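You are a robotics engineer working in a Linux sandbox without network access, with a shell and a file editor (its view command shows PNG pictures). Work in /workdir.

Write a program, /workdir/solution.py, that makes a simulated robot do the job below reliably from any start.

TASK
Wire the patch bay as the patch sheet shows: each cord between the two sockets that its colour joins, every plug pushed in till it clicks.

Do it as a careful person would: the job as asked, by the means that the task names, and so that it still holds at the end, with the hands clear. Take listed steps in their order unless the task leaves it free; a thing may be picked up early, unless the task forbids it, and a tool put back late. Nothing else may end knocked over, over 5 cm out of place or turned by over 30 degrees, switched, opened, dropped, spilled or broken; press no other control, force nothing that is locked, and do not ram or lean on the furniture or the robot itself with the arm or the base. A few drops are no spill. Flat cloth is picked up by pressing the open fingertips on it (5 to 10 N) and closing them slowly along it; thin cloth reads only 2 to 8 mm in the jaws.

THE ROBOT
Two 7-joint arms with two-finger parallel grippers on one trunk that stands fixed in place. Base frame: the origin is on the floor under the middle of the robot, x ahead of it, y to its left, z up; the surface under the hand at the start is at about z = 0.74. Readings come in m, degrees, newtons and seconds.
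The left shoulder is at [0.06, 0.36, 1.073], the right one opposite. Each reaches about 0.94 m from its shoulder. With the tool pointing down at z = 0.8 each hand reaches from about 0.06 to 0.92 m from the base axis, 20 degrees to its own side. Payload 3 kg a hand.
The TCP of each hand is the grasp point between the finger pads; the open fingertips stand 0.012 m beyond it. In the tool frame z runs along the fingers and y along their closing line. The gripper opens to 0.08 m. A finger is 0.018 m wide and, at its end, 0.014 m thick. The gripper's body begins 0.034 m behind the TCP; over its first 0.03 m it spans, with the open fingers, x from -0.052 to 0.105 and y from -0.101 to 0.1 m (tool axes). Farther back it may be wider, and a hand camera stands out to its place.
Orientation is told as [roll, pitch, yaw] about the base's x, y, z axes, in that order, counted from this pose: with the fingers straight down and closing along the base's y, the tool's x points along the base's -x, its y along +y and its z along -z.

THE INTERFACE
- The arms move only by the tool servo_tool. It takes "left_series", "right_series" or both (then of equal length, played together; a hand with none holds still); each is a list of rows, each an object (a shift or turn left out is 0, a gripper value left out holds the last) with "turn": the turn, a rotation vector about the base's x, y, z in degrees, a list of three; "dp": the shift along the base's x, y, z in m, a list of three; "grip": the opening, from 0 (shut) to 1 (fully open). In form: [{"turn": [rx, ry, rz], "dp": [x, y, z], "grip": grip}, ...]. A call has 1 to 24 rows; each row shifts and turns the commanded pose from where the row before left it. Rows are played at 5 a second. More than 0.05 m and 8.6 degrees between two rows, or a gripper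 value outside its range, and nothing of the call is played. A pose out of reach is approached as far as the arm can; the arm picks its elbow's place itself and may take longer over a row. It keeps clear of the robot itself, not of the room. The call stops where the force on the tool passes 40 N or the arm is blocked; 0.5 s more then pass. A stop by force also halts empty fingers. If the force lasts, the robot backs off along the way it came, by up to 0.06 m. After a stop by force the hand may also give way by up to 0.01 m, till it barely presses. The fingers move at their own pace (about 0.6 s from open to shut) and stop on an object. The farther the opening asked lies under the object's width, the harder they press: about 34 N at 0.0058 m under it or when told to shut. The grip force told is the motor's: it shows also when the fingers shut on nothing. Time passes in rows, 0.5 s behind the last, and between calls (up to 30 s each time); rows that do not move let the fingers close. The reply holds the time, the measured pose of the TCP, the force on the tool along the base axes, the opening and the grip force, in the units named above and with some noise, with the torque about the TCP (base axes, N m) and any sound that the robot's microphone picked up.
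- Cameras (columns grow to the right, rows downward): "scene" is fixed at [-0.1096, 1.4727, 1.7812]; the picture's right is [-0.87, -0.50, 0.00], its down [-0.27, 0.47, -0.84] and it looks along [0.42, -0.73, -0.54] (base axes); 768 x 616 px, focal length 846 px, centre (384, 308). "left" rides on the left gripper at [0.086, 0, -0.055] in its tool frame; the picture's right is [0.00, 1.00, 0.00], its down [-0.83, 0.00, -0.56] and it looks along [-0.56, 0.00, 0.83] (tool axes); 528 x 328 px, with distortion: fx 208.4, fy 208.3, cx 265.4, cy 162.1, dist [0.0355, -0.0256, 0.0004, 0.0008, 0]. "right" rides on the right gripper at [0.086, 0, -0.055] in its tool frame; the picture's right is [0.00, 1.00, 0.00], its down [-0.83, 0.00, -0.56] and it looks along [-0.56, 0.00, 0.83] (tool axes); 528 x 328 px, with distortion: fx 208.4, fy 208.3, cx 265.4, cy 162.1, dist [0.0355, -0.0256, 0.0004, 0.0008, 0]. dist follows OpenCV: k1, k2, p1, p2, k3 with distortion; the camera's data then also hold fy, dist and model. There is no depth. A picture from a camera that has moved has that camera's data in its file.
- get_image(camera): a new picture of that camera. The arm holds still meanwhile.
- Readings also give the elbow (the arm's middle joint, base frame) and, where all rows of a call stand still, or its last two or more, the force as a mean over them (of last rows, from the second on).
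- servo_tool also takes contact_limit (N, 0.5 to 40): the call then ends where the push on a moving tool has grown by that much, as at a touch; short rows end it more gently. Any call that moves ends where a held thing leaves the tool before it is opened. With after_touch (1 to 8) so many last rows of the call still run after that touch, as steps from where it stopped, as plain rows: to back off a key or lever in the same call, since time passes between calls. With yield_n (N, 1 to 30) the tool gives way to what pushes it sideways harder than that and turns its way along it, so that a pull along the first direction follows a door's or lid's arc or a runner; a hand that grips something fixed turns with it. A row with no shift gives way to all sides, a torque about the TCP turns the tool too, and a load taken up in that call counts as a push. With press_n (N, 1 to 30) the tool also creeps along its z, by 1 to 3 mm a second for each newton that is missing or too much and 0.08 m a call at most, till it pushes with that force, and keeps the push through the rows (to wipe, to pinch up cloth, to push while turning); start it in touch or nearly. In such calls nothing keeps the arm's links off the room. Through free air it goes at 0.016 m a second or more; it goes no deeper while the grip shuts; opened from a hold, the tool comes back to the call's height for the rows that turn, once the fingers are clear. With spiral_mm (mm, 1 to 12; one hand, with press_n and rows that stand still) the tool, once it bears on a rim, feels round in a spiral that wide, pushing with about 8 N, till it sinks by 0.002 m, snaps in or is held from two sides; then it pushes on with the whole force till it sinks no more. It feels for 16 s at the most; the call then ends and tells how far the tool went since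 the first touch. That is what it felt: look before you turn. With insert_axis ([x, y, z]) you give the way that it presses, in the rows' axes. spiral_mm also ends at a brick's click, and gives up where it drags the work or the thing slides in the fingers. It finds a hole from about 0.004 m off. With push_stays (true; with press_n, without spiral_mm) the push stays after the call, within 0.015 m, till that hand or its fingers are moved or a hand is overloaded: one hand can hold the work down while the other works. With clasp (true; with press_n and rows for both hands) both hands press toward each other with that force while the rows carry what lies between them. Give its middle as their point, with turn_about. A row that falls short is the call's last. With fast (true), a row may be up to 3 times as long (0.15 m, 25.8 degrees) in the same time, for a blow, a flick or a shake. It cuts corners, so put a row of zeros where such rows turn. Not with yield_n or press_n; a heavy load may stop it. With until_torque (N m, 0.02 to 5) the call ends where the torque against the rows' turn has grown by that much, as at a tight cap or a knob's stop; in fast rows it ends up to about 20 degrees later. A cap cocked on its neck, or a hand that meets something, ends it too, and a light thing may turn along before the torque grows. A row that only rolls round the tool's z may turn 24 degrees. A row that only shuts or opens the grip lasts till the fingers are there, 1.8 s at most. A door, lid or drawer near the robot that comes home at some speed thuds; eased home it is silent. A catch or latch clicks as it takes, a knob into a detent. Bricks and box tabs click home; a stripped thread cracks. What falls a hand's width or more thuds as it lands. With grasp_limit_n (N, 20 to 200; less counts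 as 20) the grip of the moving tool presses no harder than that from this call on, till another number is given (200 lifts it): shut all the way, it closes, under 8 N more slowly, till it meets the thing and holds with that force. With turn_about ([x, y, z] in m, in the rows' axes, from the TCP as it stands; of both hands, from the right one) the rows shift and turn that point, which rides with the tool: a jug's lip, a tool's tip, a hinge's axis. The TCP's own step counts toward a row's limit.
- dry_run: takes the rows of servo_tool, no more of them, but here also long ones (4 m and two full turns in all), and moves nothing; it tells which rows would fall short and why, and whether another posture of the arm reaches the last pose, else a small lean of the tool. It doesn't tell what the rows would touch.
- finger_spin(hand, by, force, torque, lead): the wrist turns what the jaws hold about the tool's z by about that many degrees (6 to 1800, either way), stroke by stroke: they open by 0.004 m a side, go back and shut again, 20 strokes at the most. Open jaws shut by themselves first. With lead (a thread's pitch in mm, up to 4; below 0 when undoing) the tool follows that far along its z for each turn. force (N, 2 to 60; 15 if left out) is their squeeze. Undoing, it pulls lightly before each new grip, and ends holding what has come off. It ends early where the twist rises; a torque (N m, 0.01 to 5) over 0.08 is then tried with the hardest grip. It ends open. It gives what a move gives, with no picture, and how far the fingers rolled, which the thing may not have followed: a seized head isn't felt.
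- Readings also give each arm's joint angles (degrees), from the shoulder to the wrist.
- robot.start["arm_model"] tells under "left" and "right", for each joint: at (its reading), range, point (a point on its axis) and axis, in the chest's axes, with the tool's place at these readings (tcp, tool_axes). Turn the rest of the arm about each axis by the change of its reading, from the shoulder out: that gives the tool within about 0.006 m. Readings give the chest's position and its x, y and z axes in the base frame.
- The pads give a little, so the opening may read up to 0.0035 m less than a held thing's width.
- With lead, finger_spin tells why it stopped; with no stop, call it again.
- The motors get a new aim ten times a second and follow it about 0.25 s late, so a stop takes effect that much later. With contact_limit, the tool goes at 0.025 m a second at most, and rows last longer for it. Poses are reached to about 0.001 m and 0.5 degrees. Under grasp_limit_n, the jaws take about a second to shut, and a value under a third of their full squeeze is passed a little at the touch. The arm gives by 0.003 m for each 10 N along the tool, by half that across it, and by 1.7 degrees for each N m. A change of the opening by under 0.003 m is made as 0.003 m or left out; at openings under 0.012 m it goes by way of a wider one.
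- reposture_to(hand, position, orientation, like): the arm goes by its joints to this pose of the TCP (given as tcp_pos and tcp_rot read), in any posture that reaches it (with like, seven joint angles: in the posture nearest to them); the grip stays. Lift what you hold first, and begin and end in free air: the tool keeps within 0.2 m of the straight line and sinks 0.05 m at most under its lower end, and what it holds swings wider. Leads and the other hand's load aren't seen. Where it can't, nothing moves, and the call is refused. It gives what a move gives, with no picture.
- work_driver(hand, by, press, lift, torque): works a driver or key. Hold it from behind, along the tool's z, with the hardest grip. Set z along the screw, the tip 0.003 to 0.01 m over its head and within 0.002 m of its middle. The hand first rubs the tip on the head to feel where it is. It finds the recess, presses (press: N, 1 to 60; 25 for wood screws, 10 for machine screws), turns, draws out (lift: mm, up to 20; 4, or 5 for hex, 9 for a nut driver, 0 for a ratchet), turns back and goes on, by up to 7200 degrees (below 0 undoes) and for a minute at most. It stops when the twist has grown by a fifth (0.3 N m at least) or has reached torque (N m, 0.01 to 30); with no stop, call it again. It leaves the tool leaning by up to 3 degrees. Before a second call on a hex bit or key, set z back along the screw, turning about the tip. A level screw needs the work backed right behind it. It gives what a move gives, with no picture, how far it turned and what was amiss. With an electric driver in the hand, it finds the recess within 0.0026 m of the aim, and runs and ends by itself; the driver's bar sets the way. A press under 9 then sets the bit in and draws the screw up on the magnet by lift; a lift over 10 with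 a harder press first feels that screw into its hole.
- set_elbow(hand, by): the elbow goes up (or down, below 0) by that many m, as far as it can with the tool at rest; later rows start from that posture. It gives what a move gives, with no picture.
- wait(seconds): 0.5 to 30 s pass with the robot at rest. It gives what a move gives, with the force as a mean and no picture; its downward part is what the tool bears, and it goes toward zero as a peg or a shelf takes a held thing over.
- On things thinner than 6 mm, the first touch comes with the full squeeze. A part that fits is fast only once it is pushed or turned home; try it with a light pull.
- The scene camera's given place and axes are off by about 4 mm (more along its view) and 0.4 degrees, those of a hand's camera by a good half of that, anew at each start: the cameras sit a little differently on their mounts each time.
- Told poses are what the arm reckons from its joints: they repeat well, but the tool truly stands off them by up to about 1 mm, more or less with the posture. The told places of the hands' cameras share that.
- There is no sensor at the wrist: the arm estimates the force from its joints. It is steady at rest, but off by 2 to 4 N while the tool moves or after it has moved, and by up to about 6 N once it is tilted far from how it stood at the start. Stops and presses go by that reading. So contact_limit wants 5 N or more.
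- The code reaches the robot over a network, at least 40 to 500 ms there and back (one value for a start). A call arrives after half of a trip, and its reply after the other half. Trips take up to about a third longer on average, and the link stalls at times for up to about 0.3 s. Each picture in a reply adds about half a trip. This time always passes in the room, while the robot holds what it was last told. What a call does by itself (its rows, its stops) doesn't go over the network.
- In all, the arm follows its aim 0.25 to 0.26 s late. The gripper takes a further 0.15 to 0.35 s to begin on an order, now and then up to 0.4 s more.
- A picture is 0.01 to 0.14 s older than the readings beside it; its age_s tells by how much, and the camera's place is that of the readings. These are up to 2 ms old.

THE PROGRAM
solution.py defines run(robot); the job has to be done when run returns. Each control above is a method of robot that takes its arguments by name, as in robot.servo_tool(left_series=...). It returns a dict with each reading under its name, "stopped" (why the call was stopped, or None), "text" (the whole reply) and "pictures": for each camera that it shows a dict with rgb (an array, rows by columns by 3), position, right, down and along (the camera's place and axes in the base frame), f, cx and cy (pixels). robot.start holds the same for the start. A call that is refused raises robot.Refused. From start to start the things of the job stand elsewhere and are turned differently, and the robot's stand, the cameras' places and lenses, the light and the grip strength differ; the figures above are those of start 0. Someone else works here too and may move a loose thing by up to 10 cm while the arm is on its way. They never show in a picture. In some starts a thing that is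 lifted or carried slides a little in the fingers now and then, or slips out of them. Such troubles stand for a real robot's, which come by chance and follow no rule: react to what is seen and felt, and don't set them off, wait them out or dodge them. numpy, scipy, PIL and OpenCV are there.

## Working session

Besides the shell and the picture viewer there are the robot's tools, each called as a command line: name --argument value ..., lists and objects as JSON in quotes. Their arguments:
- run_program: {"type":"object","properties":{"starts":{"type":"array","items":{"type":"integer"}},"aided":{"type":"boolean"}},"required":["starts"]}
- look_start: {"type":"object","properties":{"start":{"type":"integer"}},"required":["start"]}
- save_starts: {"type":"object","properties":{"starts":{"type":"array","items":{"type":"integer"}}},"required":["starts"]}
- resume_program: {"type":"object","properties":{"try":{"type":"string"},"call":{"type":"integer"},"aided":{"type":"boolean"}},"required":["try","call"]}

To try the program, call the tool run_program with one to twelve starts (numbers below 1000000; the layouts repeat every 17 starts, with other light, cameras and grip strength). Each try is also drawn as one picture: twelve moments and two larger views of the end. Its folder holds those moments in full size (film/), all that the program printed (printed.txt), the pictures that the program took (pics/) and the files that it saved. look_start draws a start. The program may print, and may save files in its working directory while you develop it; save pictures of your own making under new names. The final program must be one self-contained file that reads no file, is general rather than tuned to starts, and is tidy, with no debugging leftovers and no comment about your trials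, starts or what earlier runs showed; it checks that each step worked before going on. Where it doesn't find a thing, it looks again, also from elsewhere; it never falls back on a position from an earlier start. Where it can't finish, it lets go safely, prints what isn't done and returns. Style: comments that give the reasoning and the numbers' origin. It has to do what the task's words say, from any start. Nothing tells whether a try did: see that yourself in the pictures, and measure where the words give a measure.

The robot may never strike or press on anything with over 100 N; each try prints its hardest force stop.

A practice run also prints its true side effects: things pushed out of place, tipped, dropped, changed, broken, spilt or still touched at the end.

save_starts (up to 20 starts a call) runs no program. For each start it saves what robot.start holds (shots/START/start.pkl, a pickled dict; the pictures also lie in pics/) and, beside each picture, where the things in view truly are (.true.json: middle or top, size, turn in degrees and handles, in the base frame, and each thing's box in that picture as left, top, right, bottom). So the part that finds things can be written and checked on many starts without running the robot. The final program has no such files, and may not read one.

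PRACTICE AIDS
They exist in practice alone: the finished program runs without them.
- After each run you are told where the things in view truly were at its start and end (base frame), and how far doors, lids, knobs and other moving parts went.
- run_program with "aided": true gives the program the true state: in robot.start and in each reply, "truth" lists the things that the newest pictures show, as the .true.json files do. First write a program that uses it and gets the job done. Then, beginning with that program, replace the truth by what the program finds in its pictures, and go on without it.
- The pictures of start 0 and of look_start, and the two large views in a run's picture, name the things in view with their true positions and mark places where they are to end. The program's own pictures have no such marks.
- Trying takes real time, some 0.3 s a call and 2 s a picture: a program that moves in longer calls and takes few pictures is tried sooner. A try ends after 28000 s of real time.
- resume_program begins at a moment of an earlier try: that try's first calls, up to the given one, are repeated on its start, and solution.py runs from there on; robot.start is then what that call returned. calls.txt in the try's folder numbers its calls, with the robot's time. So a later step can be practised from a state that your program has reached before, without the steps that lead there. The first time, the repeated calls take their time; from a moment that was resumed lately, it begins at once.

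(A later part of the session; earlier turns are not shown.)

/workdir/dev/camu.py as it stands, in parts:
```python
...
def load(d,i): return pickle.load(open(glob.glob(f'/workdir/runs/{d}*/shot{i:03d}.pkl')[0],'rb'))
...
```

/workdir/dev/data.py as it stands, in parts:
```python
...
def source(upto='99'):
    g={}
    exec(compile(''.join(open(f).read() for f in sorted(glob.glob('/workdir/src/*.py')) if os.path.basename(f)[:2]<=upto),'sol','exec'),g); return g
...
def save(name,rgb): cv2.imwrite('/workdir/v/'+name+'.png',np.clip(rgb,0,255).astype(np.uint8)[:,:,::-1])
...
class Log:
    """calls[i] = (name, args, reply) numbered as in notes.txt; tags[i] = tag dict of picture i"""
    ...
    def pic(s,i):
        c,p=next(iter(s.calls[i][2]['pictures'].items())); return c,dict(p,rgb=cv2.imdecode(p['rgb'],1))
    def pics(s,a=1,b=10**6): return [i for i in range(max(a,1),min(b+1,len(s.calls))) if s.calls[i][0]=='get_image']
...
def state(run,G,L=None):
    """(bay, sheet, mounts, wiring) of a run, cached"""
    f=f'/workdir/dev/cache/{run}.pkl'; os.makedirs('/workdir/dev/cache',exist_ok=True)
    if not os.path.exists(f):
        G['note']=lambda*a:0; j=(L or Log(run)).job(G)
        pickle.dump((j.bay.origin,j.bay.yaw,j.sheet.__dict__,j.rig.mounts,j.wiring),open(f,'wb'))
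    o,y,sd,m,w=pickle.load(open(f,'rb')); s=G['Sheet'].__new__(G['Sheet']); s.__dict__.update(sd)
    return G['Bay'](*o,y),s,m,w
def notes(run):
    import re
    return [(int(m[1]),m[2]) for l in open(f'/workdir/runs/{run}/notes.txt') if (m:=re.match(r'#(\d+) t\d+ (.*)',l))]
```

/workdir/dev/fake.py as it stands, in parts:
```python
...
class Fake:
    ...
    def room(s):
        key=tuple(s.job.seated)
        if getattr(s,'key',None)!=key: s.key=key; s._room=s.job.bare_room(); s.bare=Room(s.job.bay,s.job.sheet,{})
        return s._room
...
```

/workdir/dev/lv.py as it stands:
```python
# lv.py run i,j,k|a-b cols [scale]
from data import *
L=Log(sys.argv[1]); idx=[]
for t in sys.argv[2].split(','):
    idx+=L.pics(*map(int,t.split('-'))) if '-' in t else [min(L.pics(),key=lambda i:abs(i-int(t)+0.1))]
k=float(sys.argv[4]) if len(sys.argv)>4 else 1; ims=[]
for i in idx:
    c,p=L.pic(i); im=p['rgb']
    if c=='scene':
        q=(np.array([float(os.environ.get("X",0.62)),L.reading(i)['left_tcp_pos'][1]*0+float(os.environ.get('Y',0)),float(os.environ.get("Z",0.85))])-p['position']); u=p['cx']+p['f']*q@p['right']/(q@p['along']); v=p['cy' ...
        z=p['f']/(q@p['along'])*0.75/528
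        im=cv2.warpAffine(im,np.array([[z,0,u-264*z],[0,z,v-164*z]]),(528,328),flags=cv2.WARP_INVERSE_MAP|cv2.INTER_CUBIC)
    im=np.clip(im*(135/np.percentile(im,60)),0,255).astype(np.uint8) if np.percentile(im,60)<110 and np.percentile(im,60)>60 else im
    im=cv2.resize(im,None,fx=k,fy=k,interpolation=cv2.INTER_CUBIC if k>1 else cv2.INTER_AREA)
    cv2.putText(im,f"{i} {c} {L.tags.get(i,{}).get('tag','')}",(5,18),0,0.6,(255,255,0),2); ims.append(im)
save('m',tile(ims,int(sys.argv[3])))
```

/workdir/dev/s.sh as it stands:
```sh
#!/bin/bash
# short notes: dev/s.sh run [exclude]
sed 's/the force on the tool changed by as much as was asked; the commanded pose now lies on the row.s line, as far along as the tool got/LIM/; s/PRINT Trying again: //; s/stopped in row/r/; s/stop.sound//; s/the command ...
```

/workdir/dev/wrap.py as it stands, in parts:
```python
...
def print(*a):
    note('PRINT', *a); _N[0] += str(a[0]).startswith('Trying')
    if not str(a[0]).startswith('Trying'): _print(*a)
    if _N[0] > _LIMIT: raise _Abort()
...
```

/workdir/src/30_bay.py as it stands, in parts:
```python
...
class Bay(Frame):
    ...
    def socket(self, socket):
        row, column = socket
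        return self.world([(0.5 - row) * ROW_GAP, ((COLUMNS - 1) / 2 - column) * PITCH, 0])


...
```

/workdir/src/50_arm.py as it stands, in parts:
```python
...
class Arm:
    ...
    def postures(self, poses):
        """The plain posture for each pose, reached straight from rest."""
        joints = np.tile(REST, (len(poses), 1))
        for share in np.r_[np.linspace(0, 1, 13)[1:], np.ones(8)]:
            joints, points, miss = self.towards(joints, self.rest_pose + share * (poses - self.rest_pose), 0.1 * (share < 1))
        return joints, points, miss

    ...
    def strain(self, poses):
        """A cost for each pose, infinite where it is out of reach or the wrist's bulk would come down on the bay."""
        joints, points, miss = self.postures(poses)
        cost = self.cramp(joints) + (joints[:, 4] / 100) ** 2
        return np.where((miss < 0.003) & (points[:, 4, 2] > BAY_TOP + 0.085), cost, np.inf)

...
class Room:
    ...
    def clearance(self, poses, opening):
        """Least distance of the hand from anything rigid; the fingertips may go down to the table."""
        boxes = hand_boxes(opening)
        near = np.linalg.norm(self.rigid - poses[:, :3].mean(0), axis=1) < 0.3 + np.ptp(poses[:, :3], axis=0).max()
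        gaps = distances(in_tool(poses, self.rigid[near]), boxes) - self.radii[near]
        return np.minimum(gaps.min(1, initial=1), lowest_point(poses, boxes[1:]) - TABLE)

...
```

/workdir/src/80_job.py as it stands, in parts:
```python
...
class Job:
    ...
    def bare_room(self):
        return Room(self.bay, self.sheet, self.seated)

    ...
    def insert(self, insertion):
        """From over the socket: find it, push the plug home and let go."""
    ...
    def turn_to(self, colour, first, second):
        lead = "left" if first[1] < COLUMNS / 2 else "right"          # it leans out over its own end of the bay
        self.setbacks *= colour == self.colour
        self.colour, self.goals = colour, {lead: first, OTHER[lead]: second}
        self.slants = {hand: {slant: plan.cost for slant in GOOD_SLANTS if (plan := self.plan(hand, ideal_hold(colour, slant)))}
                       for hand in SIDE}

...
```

```bash
cd /workdir; cat > /tmp/r.py <<'EOF'
import sys; sys.path.insert(0,'/workdir/dev')
from data import *
G=source(); G['note']=lambda*a:0
for run in ('024_start98','024_start81'):
    L=Log(run); bay,sheet,mounts,wiring=state(run,G,L)
    class R:
        start=L.calls[0][2]; Refused=KeyError
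    j=G['Job'](R()); j.bay,j.sheet,j.wiring=bay,sheet,wiring
    print(run,bay.origin,bay.yaw,sheet.origin,sheet.yaw,R.start['chest position'])
    for c,a,b in G['working_order'](wiring):
        j.turn_to(c,a,b); print(c,j.goals,{h:{k:round(float(v),1) for k,v in s.items()} for h,s in j.slants.items()})
        if c=='red':
            for hand in G['SIDE']:
                held=G['ideal_hold'](c,-66); socket=j.goals[hand]; room=j.bare_room()
                extras=np.arange(-22.5 if socket[0]==0 else -45,61,7.5); yaws=G['leaning'](hand,held,G['LEAN'][socket[0]]+extras)
                seat=bay.socket(socket)+G['SHOULDER']*G['UP']; poses=G['holding'](held,seat,yaws)
                q,pts,miss=j.rig.arms[hand].postures(poses)
                print(hand,yaws,'\n strain',j.rig.arms[hand].strain(poses).round(1),'\n miss',miss.round(3),'\n wrist z',pts[:,4,2].round(3),'\n clear',room.clearance(poses,.021).round(3),'\n halfway',room.clearance(G['shifted'](poses,.01*G['UP']),.021).round(3),'\n steep',room.clearance(G['holding'](G['ideal_hold'](c,-46),seat,yaws),.021).round(3)); print(q.round())
        j.seated[a]=j.seated[b]=c
EOF
python /tmp/r.py | head -90
```

```text
024_start98 [0.6092 0.1507 0.7881] -0.0859287607120099 [0.8197 0.1487 0.8635] 15.101258576437314 [-0.0001, 0.0, 1.0731]
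green {'left': (0, 3), 'right': (1, 5)} {'left': {-58: 1.3, -66: 2.4}, 'right': {-58: 1.0, -66: 1.1, -74: 1.3}}
blue {'right': (0, 4), 'left': (1, 1)} {'left': {-58: 1.9, -66: 2.0, -74: 2.2}, 'right': {-58: 1.4, -66: 2.2}}
white {'right': (0, 5), 'left': (1, 7)} {'left': {-58: 1.2, -66: 1.3, -74: 1.4}, 'right': {-58: 1.3, -66: 2.1}}
yellow {'left': (0, 1), 'right': (1, 0)} {'left': {-58: 2.8, -66: 3.8}, 'right': {-58: 1.5, -66: 1.4, -74: 1.6}}
red {'left': (0, 0), 'right': (1, 2)} {'left': {}, 'right': {-58: 1.4, -66: 1.5, -74: 1.6}}
left [97.5 90.  82.5 75.  67.5 60.  52.5 45.  37.5 30.  22.5 15. ] 
 strain [0.5 0.4 0.3 0.3 0.2 0.2 0.1 0.1 0.1 0.9 7.  inf] 
 miss [0.    0.    0.    0.    0.    0.    0.    0.    0.    0.    0.    0.012] 
 wrist z [0.968 0.967 0.966 0.966 0.966 0.966 0.967 0.968 0.969 0.971 0.972 0.976] 
 clear [-0.    -0.012 -0.011 -0.012 -0.012 -0.012 -0.012 -0.012 -0.012 -0.012 -0.012 -0.012] 
 halfway [ 0.003 -0.005 -0.011 -0.011 -0.012 -0.012 -0.012 -0.012 -0.012 -0.012 -0.012 -0.012] 
 steep [ 0.001 -0.004 -0.005 -0.008 -0.007 -0.012 -0.012 -0.012 -0.012 -0.012 -0.012 -0.012]
[[-17.  39.   7. 112.  72.  67.  31.]
 [-17.  42.   6. 107.  65.  72.  33.]
 [-16.  45.   6. 102.  58.  77.  34.]
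 [-15.  48.   5.  96.  52.  83.  34.]
 [-15.  51.   5.  90.  47.  88.  34.]
 [-13.  54.   5.  83.  42.  94.  34.]
 [-12.  58.   5.  76.  37. 100.  33.]
 [-11.  62.   5.  68.  32. 106.  31.]
 [ -9.  66.   5.  59.  28. 113.  30.]
 [ -7.  72.   5.  48.  23. 120.  27.]
 [ -5.  83.   6.  28.  19. 131.  26.]
 [ -4.  79.   8.  35.  11. 129.  20.]]
right [135.  142.5 150.  157.5 165.  172.5 180.  187.5 195.  202.5 210.  217.5 225.  232.5 240. ] 
 strain [inf 5.2 0.7 0.6 0.7 0.9 1.  1.2 1.4 1.7 2.2 4.4 inf inf inf] 
 miss [0.052 0.    0.    0.    0.    0.    0.    0.    0.    0.    0.    0.    0.036 0.102 0.128] 
 wrist z [0.983 0.937 0.944 0.948 0.95  0.953 0.955 0.958 0.962 0.966 0.97  0.973 0.975 0.973 0.954] 
 clear [-0.007 -0.007 -0.007 -0.007 -0.     0.004  0.007  0.01   0.01   0.009  0.003 -0.007 -0.007 -0.007 -0.007] 
 halfway [-0.007 -0.007 -0.007 -0.003  0.002  0.005  0.007  0.011  0.01   0.009  0.003 -0.004  0.001 -0.004 -0.007] 
 steep [-0.007 -0.007 -0.007 -0.006 -0.003 -0.     0.004  0.007  0.01   0.009  0.006  0.011  0.002 -0.007 -0.007]
[[  64.   98.  -10.   15.  -51.   98.  -70.]
 [  61.   82.    2.   34.  -66.   88.  -62.]
 [  59.   71.    3.   55.  -73.   78.  -56.]
 [  57.   65.    4.   66.  -79.   71.  -53.]
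 [  56.   60.    4.   74.  -86.   64.  -51.]
 [  54.   57.    4.   80.  -93.   58.  -49.]
 [  53.   55.    4.   84. -101.   51.  -46.]
 [  51.   53.    4.   87. -110.   46.  -43.]
 [  49.   52.    4.   88. -120.   40.  -39.]
 [  47.   51.    4.   89. -131.   35.  -35.]
 [  44.   51.    6.   89. -143.   31.  -30.]
 [  41.   51.    9.   88. -157.   28.  -24.]
 [  34.   53.   16.   87. -164.   25.  -20.]
 [  21.   58.   31.   85. -164.   21.  -26.]
 [   3.   74.   54.   80. -164.   12.  -54.]]
orange {'right': (0, 7), 'left': (1, 4)} {'left': {-58: 2.9, -66: 2.9, -74: 2.9}, 'right': {-58: 0.3, -66: 0.4, -74: 0.5}}
024_start81 [0.6093 0.1494 0.7874] -0.03410047993571845 [0.8197 0.1473 0.8617] 15.04967795090188 [0.0002, -0.0001, 1.073]
green {'left': (0, 3), 'right': (1, 5)} {'left': {-58: 1.3, -66: 2.4}, 'right': {-58: 1.0, -66: 1.1, -74: 1.3}}
blue {'right': (0, 4), 'left': (1, 1)} {'left': {-58: 1.9, -66: 2.0, -74: 2.2}, 'right': {-58: 1.4, -66: 2.2}}
white {'right': (0, 5), 'left': (1, 7)} {'left': {-58: 1.2, -66: 1.3, -74: 1.4}, 'right': {-58: 1.3, -66: 2.1}}
yellow {'left': (0, 1), 'right': (1, 0)} {'left': {-58: 2.6, -66: 3.6}, 'right': {-58: 1.4, -66: 1.4, -74: 1.5}}
red {'left': (0, 0), 'right': (1, 2)} {'left': {}, 'right': {-58: 1.5, -66: 1.5, -74: 1.6}}
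left [97.5 90.  82.5 75.  67.5 60.  52.5 45.  37.5 30.  22.5 15. ] 
 strain [0.5 0.4 0.3 0.3 0.2 0.2 0.1 0.1 0.1 0.9 6.8 inf] 
 miss [0.    0.    0.    0.    0.    0.    0.    0.    0.    0.    0.    0.012] 
 wrist z [0.967 0.966 0.965 0.965 0.965 0.965 0.966 0.967 0.968 0.97  0.971 0.975] 
 clear [ 0.    -0.012 -0.011 -0.012 -0.012 -0.012 -0.012 -0.012 -0.012 -0.012 -0.012 -0.012] 
 halfway [ 0.003 -0.004 -0.011 -0.01  -0.012 -0.012 -0.012 -0.012 -0.012 -0.012 -0.012 -0.012] 
 steep [ 0.002 -0.004 -0.005 -0.007 -0.006 -0.012 -0.012 -0.012 -0.012 -0.012 -0.012 -0.012]
[[-17.  40.   7. 112.  72.  67.  31.]
 [-17.  42.   6. 107.  65.  72.  33.]
 [-16.  45.   6. 102.  58.  77.  34.]
 [-15.  48.   5.  96.  52.  83.  34.]
 [-15.  51.   5.  90.  47.  88.  34.]
 [-13.  54.   5.  83.  42.  94.  33.]
 [-12.  58.   5.  76.  37. 100.  33.]
 [-11.  62.   5.  68.  32. 106.  31.]
 [ -9.  67.   5.  59.  28. 113.  30.]
 [ -7.  72.   5.  49.  23. 120.  27.]
 [ -5.  83.   6.  29.  19. 130.  26.]
 [ -4.  79.   8.  35.  11. 129.  20.]]
right [135.  142.5 150.  157.5 165.  172.5 180.  187.5 195.  202.5 210.  217.5 225.  232.5 240. ] 
 strain [inf 4.6 0.7 0.6 0.7 0.9 1.  1.2 1.4 1.7 2.2 4.5 inf inf inf] 
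 miss [0.069 0.    0.    0.    0.    0.    0.    0.    0.    0.    0.    0.    0.037 0.104 0.131] 
 wrist z [0.997 0.937 0.944 0.947 0.949 0.952 0.955 0.958 0.961 0.965 0.969 0.972 0.974 0.972 0.953] 
 clear [-0.007 -0.007 -0.007 -0.007 -0.     0.004  0.007  0.01   0.01   0.009  0.003 -0.007 -0.007 -0.007 -0.007] 
 halfway [-0.007 -0.007 -0.007 -0.003  0.002  0.005  0.007  0.011  0.01   0.009  0.003 -0.004  0.001 -0.004 -0.007] 
 steep [-0.007 -0.007 -0.007 -0.006 -0.003 -0.     0.004  0.007  0.01   0.009  0.006  0.011  0.002 -0.007 -0.007]
[[  64.   96.   -9.   16.  -52.   97.  -69.]
 [  61.   81.    2.   36.  -67.   87.  -61.]
 [  59.   70.    3.   56.  -73.   78.  -56.]
 [  57.   64.    4.   66.  -79.   71.  -53.]
 [  56.   60.    4.   74.  -86.   64.  -51.]
 [  54.   57.    4.   80.  -93.   57.  -48.]
 [  53.   55.    4.   84. -101.   51.  -46.]
 [  51.   53.    4.   87. -110.   46.  -43.]
 [  49.   52.    4.   89. -120.   40.  -39.]
 [  47.   51.    4.   89. -131.   35.  -35.]
```

```bash
cd /workdir; W=170 dev/s.sh 024_start81 "peck|grip|close|ease|hanging \(" | sed -n 1,200p | awk -F'[# ]' '$2>=300' | cut -c1-170
```

```text
#301 t841 plan white (1, 7) left -158 -66.2 False 1.26
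#315 t866 push 0 08 (-1.5, 1.2, 1.4) r 18 (left hand): LIM snap
#324 t891 pick yellow (0.796, 0.782) [0.380 -0.245 0.747] right [215.4 -24.0 0] -66 0.028 0.702 None False
#342 t936 take left [92.5 64.0 19.3] -66 0.019 4.1
#355 t999 plan yellow (0, 1) left 97.5 -66 True 3.57
#375 t1036    r 6 (left hand): LIM None
#380 t1047 push 0 -0.0014 (-4.2, 1.8, 6.6) r 19 (left hand): LIM snap
#387 t1081 plan yellow (1, 0) right 180 -66.1 False 1.1
#444 t1164 there is no room to take a orange plug.
#453 t1185 pick orange (0.755, 0.578) [0.557 0.326 0.791] left [62.8 -14.0 -15.0] -90 0.014 12.5 0.031 False
#461 t1206    r 23 (left hand): the held thing left the tool;  thud, thud
#461 t1206 short left [0.372 0.331 1.2 -85.3 10.1 -0.200] [0.291 0.100 1.2 -177.9 10.1 0] [9.3 -43.0 1.5 138.2 -8.7 87.6 -74.4]
#470 t1225 pick orange (0.848, 0.793) [0.493 0.405 0.747] left [26.6 -16.0 -0] -74 0.028 2.73 None False
#480 t1251    r 10 (left hand): the held thing left the tool;  thud
#480 t1251 short left [0.339 0.130 1.2 -201.2 -5.4 0] [0.338 0.131 1.2 -200.8 -5.9 0] [38.7 -32.3 -0.200 130.1 1.5 87.3 -162.7]
#489 t1269 there is no room to take a orange plug.
#499 t1292 pick orange (0.721, 0.716) [0.278 0.275 0.747] right [122.6 -24.0 0] -66 0.028 0.193 None False
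#522 t1359 the orange plug was not seen hanging still.
#532 t1398    r 16 (right hand): the held thing left the tool;  None
#544 t1426 pick orange (0.766) [0.440 -0.067 0.747] right [234.6 -16.0 -0] -74 0.028 0.742 None False
#553 t1452    r 20 (right hand): the held thing left the tool;  thud
#553 t1452 short right [0.478 -0.059 1.2 89.1 -6.5 0.100] [0.502 -0.016 1.2 -54.6 -5.7 0] [9.8 -11.6 22.1 116.5 10.4 71.2 -60.7]
#563 t1472 pick orange (0.802, 0.57) [0.280 0.157 0.747] right [139.0 -24.0 0] -66 0.028 0.227 None False
#572 t1494    r 17 (right hand): the held thing left the tool;  thud
#572 t1494 short right [0.454 0.077 1.2 56.5 -13.7 0.100] [0.530 0.022 1.2 -17.5 -13.9 0] [20.1 -4.1 26.4 107.8 4.8 62.4 -11.5]
#581 t1513 pick orange (0.846, 0.689) [0.280 0.176 0.747] right [121.6 -24.0 0] -66 0.028 0.203 None False
#604 t1577 the orange plug was not seen hanging still.
#626 t1644 pick orange (0.722) [0.431 -0.087 0.747] right [240.7 -24.0 -0] -66 0.028 0.242 None False
#636 t1670    r 19 (right hand): the held thing left the tool;  thud
#636 t1670 short right [0.490 -0.078 1.2 102.2 -14.8 -0.300] [0.533 0.040 1.2 -3.4 -13.9 0] [8.2 -11.9 18.8 119.7 19.5 68.6 -82.1]
#646 t1689 pick orange (0.804) [0.279 0.263 0.747] right [123.8 -24.0 0] -66 0.028 0.489 None False
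#667 t1748 the orange plug was not seen hanging still.
#676 t1777    r 7 (right hand): the held thing left the tool;  thud
#676 t1777 short right [0.508 -0.012 1.2 -49.4 -14.0 0.100] [0.508 -0.012 1.2 -49.2 -14.0 0] [7.9 0.900 34.9 99.1 -14.7 80.9 94.7]
#685 t1798 pick orange (0.821) [0.530 -0.072 0.747] right [88.1 -20.0 0] 110 0.028 6.01 None False
#706 t1850 pick orange (0.728) [0.449 -0.059 0.747] right [247.1 -16.0 -0] -74 0.028 0.33 None False
#715 t1875    r 22 (right hand): the held thing left the tool;  thud
#715 t1875 short right [0.505 -0.050 1.2 82.9 -5.7 -0.400] [0.532 0.028 1.2 -12.1 -5.9 0] [8.7 -6.7 23.3 107.9 7.1 74.5 -52.6]
#715 t1875 real 3333 s
```

```bash
cd /workdir; cat > /tmp/r.py <<'EOF'
import sys; sys.path.insert(0,'/workdir/dev')
from data import *
G=source(); G['note']=lambda*a:0
for run in ('024_start98',):
    L=Log(run); bay,sheet,mounts,wiring=state(run,G,L)
    class R:
        start=L.calls[0][2]; Refused=KeyError
    j=G['Job'](R()); j.bay,j.sheet,j.wiring=bay,sheet,wiring
    for c,a,b in G['working_order'](wiring):
        j.turn_to(c,a,b)
        if c in('red','yellow'):
            hand='left'; socket=j.goals[hand]; room=j.bare_room(); bare=G['Room'](bay,sheet,{})
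            yaws=np.arange(75,140,7.5); seat=bay.socket(socket)+G['SHOULDER']*G['UP']; print(c,yaws)
            for sl in (-46,-58,-66,-74):
                poses=G['holding'](G['ideal_hold'](c,sl),seat,yaws); q,pts,miss=j.rig.arms[hand].postures(poses)
                print(sl,'strain',j.rig.arms[hand].strain(poses).round(1))
                for nm,dz in (('seated',0),('half',.01),('hover',.039)):
                    P=G['shifted'](poses,dz*G['UP']); print('    ',nm,(room.clearance(P,.021)*1e3).round(),(bare.clearance(P,.021)*1e3).round())
            print(q.round())
        j.seated[a]=j.seated[b]=c
import pickle
lay,w=pickle.load(open('/workdir/dev/lay.pkl','rb'))
for n in range(17): print(n,np.round(lay[n][0],3),np.round(lay[n][2],3),round(lay[n][3],1))
EOF
python /tmp/r.py; sed -n 1,40p src/35_sheet.py
```

```text
yellow [ 75.   82.5  90.   97.5 105.  112.5 120.  127.5 135. ]
-46 strain [0.2 0.3 0.3 0.4 0.5 0.7 0.8 1.  1.3]
     seated [-1.  2.  2.  6.  7.  2. -3. -7. -7.] [-1.  2.  2.  6.  9. 12. 12. 12. 12.]
     half [ 4.  7.  8. 11. 10.  7.  4. -0. -4.] [ 4.  7.  8. 11. 15. 19. 22. 22. 22.]
     hover [19. 20. 21. 25. 23. 22. 21. 22. 23.] [19. 20. 21. 25. 28. 34. 41. 51. 51.]
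-58 strain [0.3 0.3 0.4 0.5 0.6 0.8 1.  1.2 1.5]
     seated [-12.  -4.  -3.   1.   6.   3.  -3.  -7.  -7.] [-12.  -4.  -3.   1.   6.   6.   6.   6.   7.]
     half [-12.   1.   3.   7.  10.   7.   2.  -3.  -7.] [-12.   1.   3.   7.  10.  14.  16.  16.  16.]
     hover [ 3. 15. 18. 21. 21. 19. 17. 17. 15.] [ 3. 15. 18. 21. 24. 29. 37. 45. 45.]
-66 strain [0.3 0.4 0.5 0.6 0.7 0.9 1.1 1.3 1.6]
     seated [-12.  -9.  -5.  -1.   0.   0.  -2.  -7.  -7.] [-12.  -9.  -5.  -1.   0.   0.   0.   0.   0.]
     half [-12.  -6.  -0.   3.   7.   7.   2.  -4.  -7.] [-12.  -6.  -0.   3.   7.   7.   7.   7.   7.]
     hover [-3.  6. 14. 18. 20. 17. 15. 12. 10.] [-3.  6. 14. 18. 21. 26. 35. 36. 36.]
-74 strain [0.3 0.4 0.5 0.6 0.7 0.9 1.1 1.3 1.6]
     seated [-12. -12.  -9.  -4.   0.   0.  -1.  -7.  -7.] [-12. -12.  -9.  -4.   0.   0.   0.   0.   0.]
     half [-12. -11.  -4.  -0.   0.   0.   0.  -4.  -7.] [-12. -11.  -4.  -0.   0.   0.   0.   0.   0.]
     hover [-12.   1.   8.  14.  18.  14.  11.   7.   4.] [-12.   1.   8.  14.  18.  24.  28.  28.  28.]
[[-15.  51.   8.  94.  57.  86.  34.]
 [-16.  48.   9. 101.  63.  80.  33.]
 [-17.  45.   9. 107.  70.  75.  31.]
 [-17.  42.  10. 112.  77.  71.  28.]
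 [-17.  40.  11. 116.  86.  67.  26.]
 [-17.  38.  11. 120.  95.  63.  22.]
 [-17.  36.  12. 124. 105.  61.  19.]
 [-16.  35.  12. 126. 115.  58.  15.]
 [-14.  34.  13. 129. 126.  57.  11.]]
red [ 75.   82.5  90.   97.5 105.  112.5 120.  127.5 135. ]
-46 strain [0.2 0.3 0.3 0.4 0.5 0.6 0.7 0.9 1.1]
     seated [-8. -5. -4.  1.  7.  2. -3. -7. -7.] [-8. -5. -4.  1.  9. 12. 12. 12. 13.]
     half [-1. -3. -3.  4. 10.  7.  4. -0. -4.] [-1. -3. -3.  4. 14. 22. 22. 22. 22.]
     hover [12. 11. 11. 17. 23. 22. 21. 22. 21.] [12. 11. 11. 17. 27. 36. 44. 51. 51.]
-58 strain [0.2 0.3 0.4 0.5 0.6 0.7 0.9 1.1 1.3]
     seated [-11. -11. -10.   1.   8.   3.  -3.  -7.  -7.] [-11. -11. -10.   1.  10.  13.  13.  10.   6.]
     half [-11.  -8.  -4.   3.  10.   7.   2.  -3.  -7.] [-11.  -8.  -4.   3.  14.  23.  22.  18.  16.]
     hover [ 3.  7.  7. 14. 21. 19. 17. 17. 15.] [ 3.  7.  7. 14. 25. 37. 47. 46. 45.]
-66 strain [0.3 0.3 0.4 0.5 0.6 0.8 1.  1.2 1.4]
     seated [-12. -11. -12.  -0.  10.   4.  -2.  -7.  -7.] [-12. -11. -12.  -0.  11.  14.  11.   4.   1.]
     half [-11. -11.  -5.   3.  10.   7.   2.  -4.  -7.] [-11. -11.  -5.   3.  14.  19.  15.   9.   7.]
     hover [-2.  1.  6. 13. 20. 17. 15. 12. 10.] [-2.  1.  6. 13. 24. 37. 38. 36. 36.]
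-74 strain [0.3 0.4 0.4 0.5 0.7 0.8 1.  1.2 1.4]
     seated [-12. -12. -12.  -2.  10.   5.  -1.  -7.  -7.] [-12. -12. -12.  -2.  12.  11.   5.   3.   0.]
     half [-12. -11. -10.   1.  11.   7.   2.  -4.  -7.] [-12. -11. -10.   1.  14.  14.   8.   3.   0.]
     hover [-7. -2.  3.  9. 18. 14. 11.  7.  4.] [-7. -2.  3.  9. 21. 31. 29. 28. 28.]
[[-18.  52.   6.  92.  55.  90.  33.]
 [-19.  49.   7.  99.  60.  84.  32.]
 [-19.  46.   7. 105.  67.  79.  31.]
 [-20.  43.   8. 110.  74.  74.  29.]
 [-20.  41.   8. 115.  82.  70.  26.]
 [-20.  38.   9. 119.  90.  66.  24.]
 [-19.  37.  10. 123. 100.  63.  20.]
 [-19.  35.  10. 126. 110.  61.  17.]
 [-17.  33.  10. 129. 120.  59.  13.]]
0 [0.66  0.101 0.788] [0.898 0.083 0.863] -11.1
1 [0.658 0.1   0.787] [0.881 0.051 0.862] -6.4
2 [0.61  0.05  0.788] [ 0.822 -0.036  0.864] -2.7
3 [ 0.71  -0.051  0.788] [ 1.01  -0.116  0.862] 5.7
4 [0.61  0.    0.787] [0.872 0.024 0.863] -0.6
5 [ 0.66  -0.001  0.788] [ 0.872 -0.03   0.863] 3.4
6 [0.61  0.    0.788] [0.837 0.007 0.862] -4.5
7 [0.609 0.1   0.787] [0.875 0.046 0.862] -8.2
8 [ 0.66  -0.099  0.788] [ 0.917 -0.214  0.863] -10.1
9 [ 0.61  -0.05   0.787] [0.897 0.044 0.863] -8.2
10 [ 0.659 -0.05   0.788] [ 0.929 -0.027  0.863] -5.8
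11 [ 0.609 -0.05   0.787] [ 0.814 -0.042  0.862] -6.0
12 [0.61  0.101 0.788] [0.915 0.139 0.862] 8.5
13 [0.611 0.15  0.787] [0.823 0.148 0.864] 14.8
14 [ 0.609 -0.05   0.787] [0.857 0.063 0.862] 4.2
15 [0.609 0.05  0.788] [ 0.902 -0.011  0.863] -7.4
16 [ 0.66  -0.     0.788] [0.889 0.013 0.862] 6.8


# ---------------------------------------------------------------------------
# Colours, and the patch sheet
# ---------------------------------------------------------------------------

# Hue, its tolerance (degrees) and saturation of the cords, once the picture is balanced to grey.
HUES = {"red": (2, 9, 0.62), "orange": (22, 10, 0.74), "yellow": (48, 13, 0.74),
        "green": (131, 35, 0.5), "blue": (224, 30, 0.59)}
COLOURS = [*HUES, "white"]


def balanced(view):
    """The picture divided by the table's grey: table, wall and case are all near neutral."""
    seen = view.rgb[view.free > 0][::7]
    return view.rgb / np.median(seen[seen.mean(1) > 0.5 * np.percentile(seen.mean(1), 80)], 0)


def colour_shares(rgb):
    """{colour: how much of each pixel it covers, 0 to 1} for a balanced picture; "grey" is the lack of any hue."""
    hue = cv2.cvtColor(cv2.GaussianBlur(rgb, (0, 0), 0.7), cv2.COLOR_RGB2HSV)[..., 0]
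    value = rgb.max(2)
    saturation = (value - rgb.min(2)) / np.maximum(value, 0.2 + 0.5 * value)     # damps the grain in the dark
    shares = {"grey": np.clip(3 - saturation / 0.08, 0, 1)}
    for colour, (middle, width, full) in HUES.items():
        off = np.abs((hue - middle + 180) % 360 - 180)
        shares[colour] = np.clip(3.5 - 3 * off / width, 0, 1) * np.clip((saturation / full - 0.2) / 0.6, 0, 1)
    return shares


PANEL_HALF = (0.195, 0.112)                   # the sheet's dark panel: half width, half height
DOT_PITCH, DOT_GAP = 0.048, 0.12              # the dots on it that stand for the sockets
SHEET_HALF_WIDTH, SHEET_SPAN = 0.21, (-0.14, 0.17)    # the whole sheet, from the panel's middle
SHEET_HEIGHT, SHEET_LEAN = TABLE + 0.122, 30


class Sheet(Frame):
    """The origin is the panel's middle; z runs up the leaning face and x into it."""

    def __init__(self, x, y, z, yaw, lean):
```

```bash
cd /workdir; python - <<'EOF'
import sys; sys.path.insert(0,'dev')
from data import *
L=Log('024_start81'); print([(i,L.pic(i)[0][0]) for i in L.pics(310,500)])
EOF
Y=0.2 X=0.55 python dev/lv.py 024_start81 319,323,324,327,358,390,440,444,453 3 1
```

```text
[(314, 'l'), (320, 's'), (322, 'r'), (324, 'r'), (327, 'r'), (331, 'r'), (337, 'l'), (338, 'l'), (340, 'l'), (341, 'l'), (346, 'l'), (348, 'l'), (356, 'l'), (357, 's'), (379, 'l'), (388, 'r'), (389, 's'), (399, 's'), (400, 's'), (401, 's'), (402, 's'), (403, 's'), (404, 's'), (405, 's'), (406, 's'), (407, 's'), (408, 's'), (409, 's'), (410, 's'), (411, 's'), (412, 's'), (413, 's'), (414, 's'), (415, 's'), (416, 's'), (417, 's'), (418, 's'), (419, 's'), (420, 's'), (421, 's'), (422, 's'), (423, 's'), (424, 's'), (425, 's'), (426, 's'), (427, 's'), (428, 's'), (429, 's'), (430, 's'), (431, 's'), (432, 's'),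 (433, 's'), (434, 's'), (435, 's'), (437, 'r'), (439, 'r'), (442, 'l'), (444, 'l'), (449, 's'), (451, 'l'), (453, 'l'), (455, 'l'), (459, 'l'), (466, 's'), (468, 'l'), (470, 'l'), (472, 'l'), (477, 'l'), (485, 's'), (487, 'l'), (489, 'l'), (495, 's'), (497, 'l'), (499, 'l')]
```

View /workdir/v/m.png

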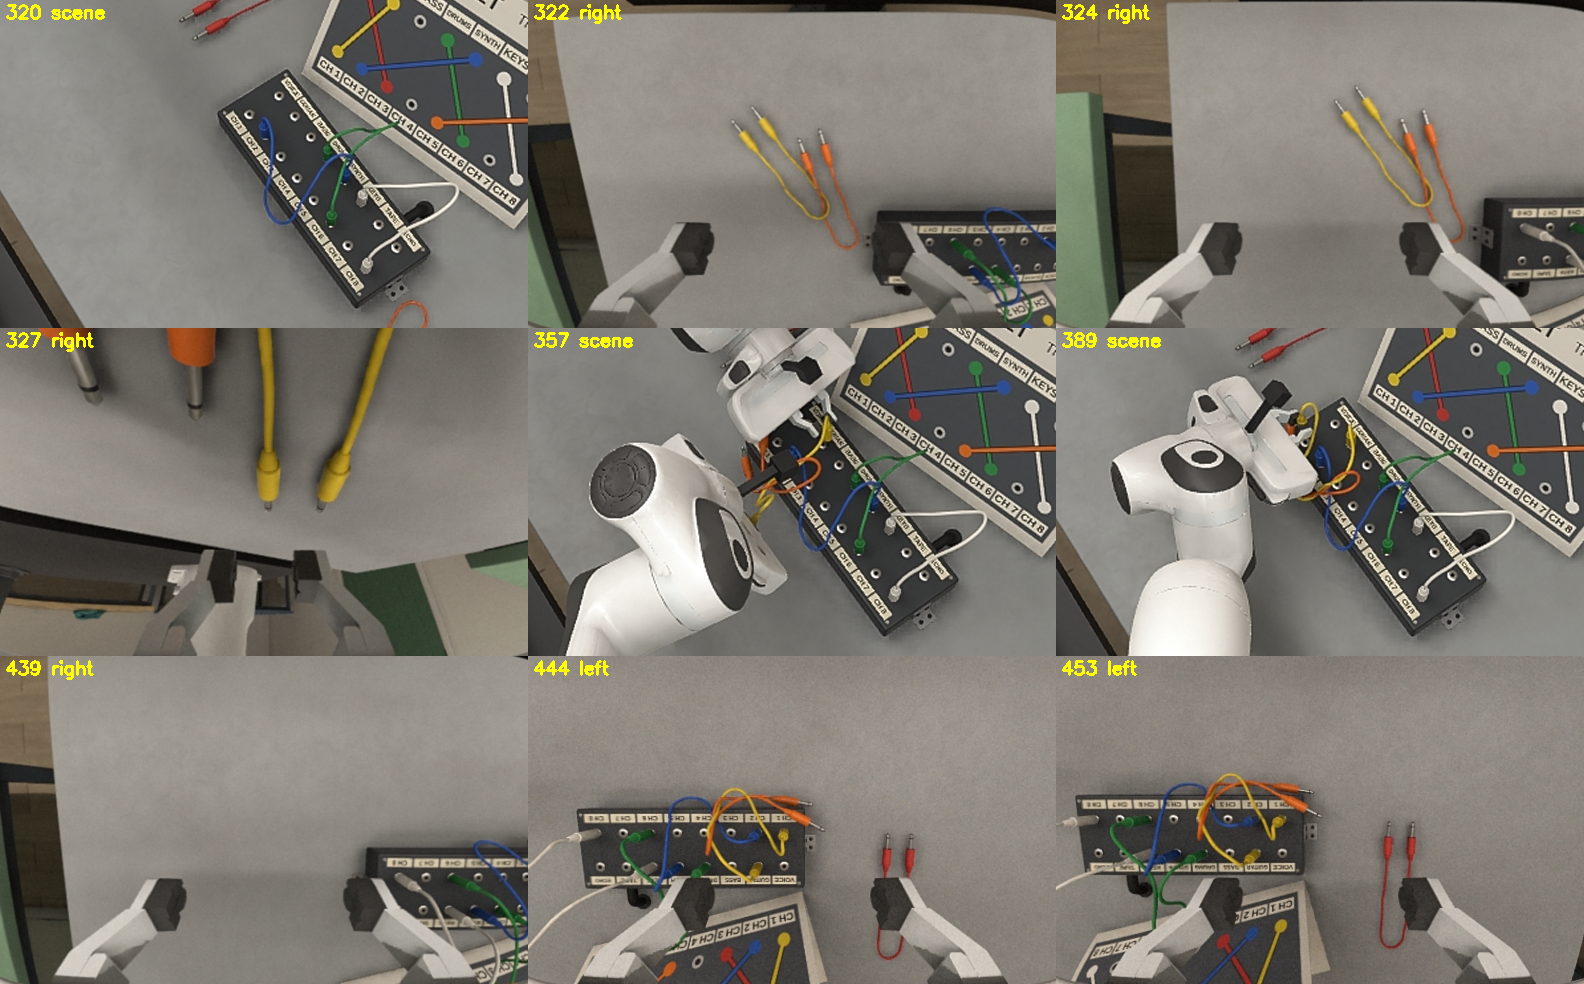

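```bash
cd /workdir; python dev/lv.py 024_start81 337,340,346,348,356,379 3 1; cp v/m.png v/m1.png; python - <<'EOF'
import sys; sys.path.insert(0,'dev')
from data import *
L=Log('024_start81'); a=L.pic(322)[1]['rgb'][90:260,200:370]; b=L.pic(324)[1]['rgb'][75:245,265:435]
L=Log('024_start98'); N=notes('024_start98'); i=[i for i,t in N if t.startswith('pick yellow')][0]; k=L.pics(1,i)[-1]; c=L.pic(k)[1]['rgb'][75:245,265:435]
m=np.hstack([cv2.resize(x,None,fx=3.1,fy=3.1,interpolation=cv2.INTER_CUBIC) for x in (a,b,c)])
m1=cv2.imread('v/m1.png')[:,:,::-1]; m=np.pad(m,((0,0),(0,m1.shape[1]-m.shape[1]),(0,0))); save('m',np.vstack([m,m1]))
EOF
W=170 dev/s.sh 024_start98 "peck|grip|close|ease|hanging \(" | awk -F'[# ]' '$2>=255 && $2<460' | cut -c1-150
```

```text
#255 t623 plan white (1, 7) left -158 -66.2 False 1.27
#269 t657 pick yellow (0.776, 0.775) [0.379 -0.244 0.747] right [216.3 -24.0 0] -66 0.028 0.736 None False
#287 t695 the yellow plug was not seen hanging still.
#308 t754 take left [79.2 58.7 4.9] -58 0.015 4.65
#320 t805 the yellow plug slipped out of the left hand.
#340 t874 take left [77.2 67.4 2.4] -66 0.018 4.2
#352 t929 plan yellow (0, 1) left 97.5 -66 True 3.84
#361 t943 push 0 -0.0025 (1.5, -0.4, 4.5) r 19 (left hand): LIM snap
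#367 t972 plan yellow (1, 0) right 180 -66.3 False 1.12
#377 t987 push 0 0.0025 (0.7, -3.3, -1.7) r 15 (right hand): LIM 
#382 t994 push 1 0.0045 (2.6, -2.8, -1.1) r 18 (right hand): LIM snap
#427 t1028 pick orange (0.74, 0.643) [0.488 -0.067 0.747] right [-11.3 -16.0 -0] -74 0.028 0.482 None False
#444 t1059 take left [-161.4 76.2 -11.8] -74 0.019 3.01
#456 t1107 plan orange (0, 7) right -67.5 -74.2 False 0.405
```

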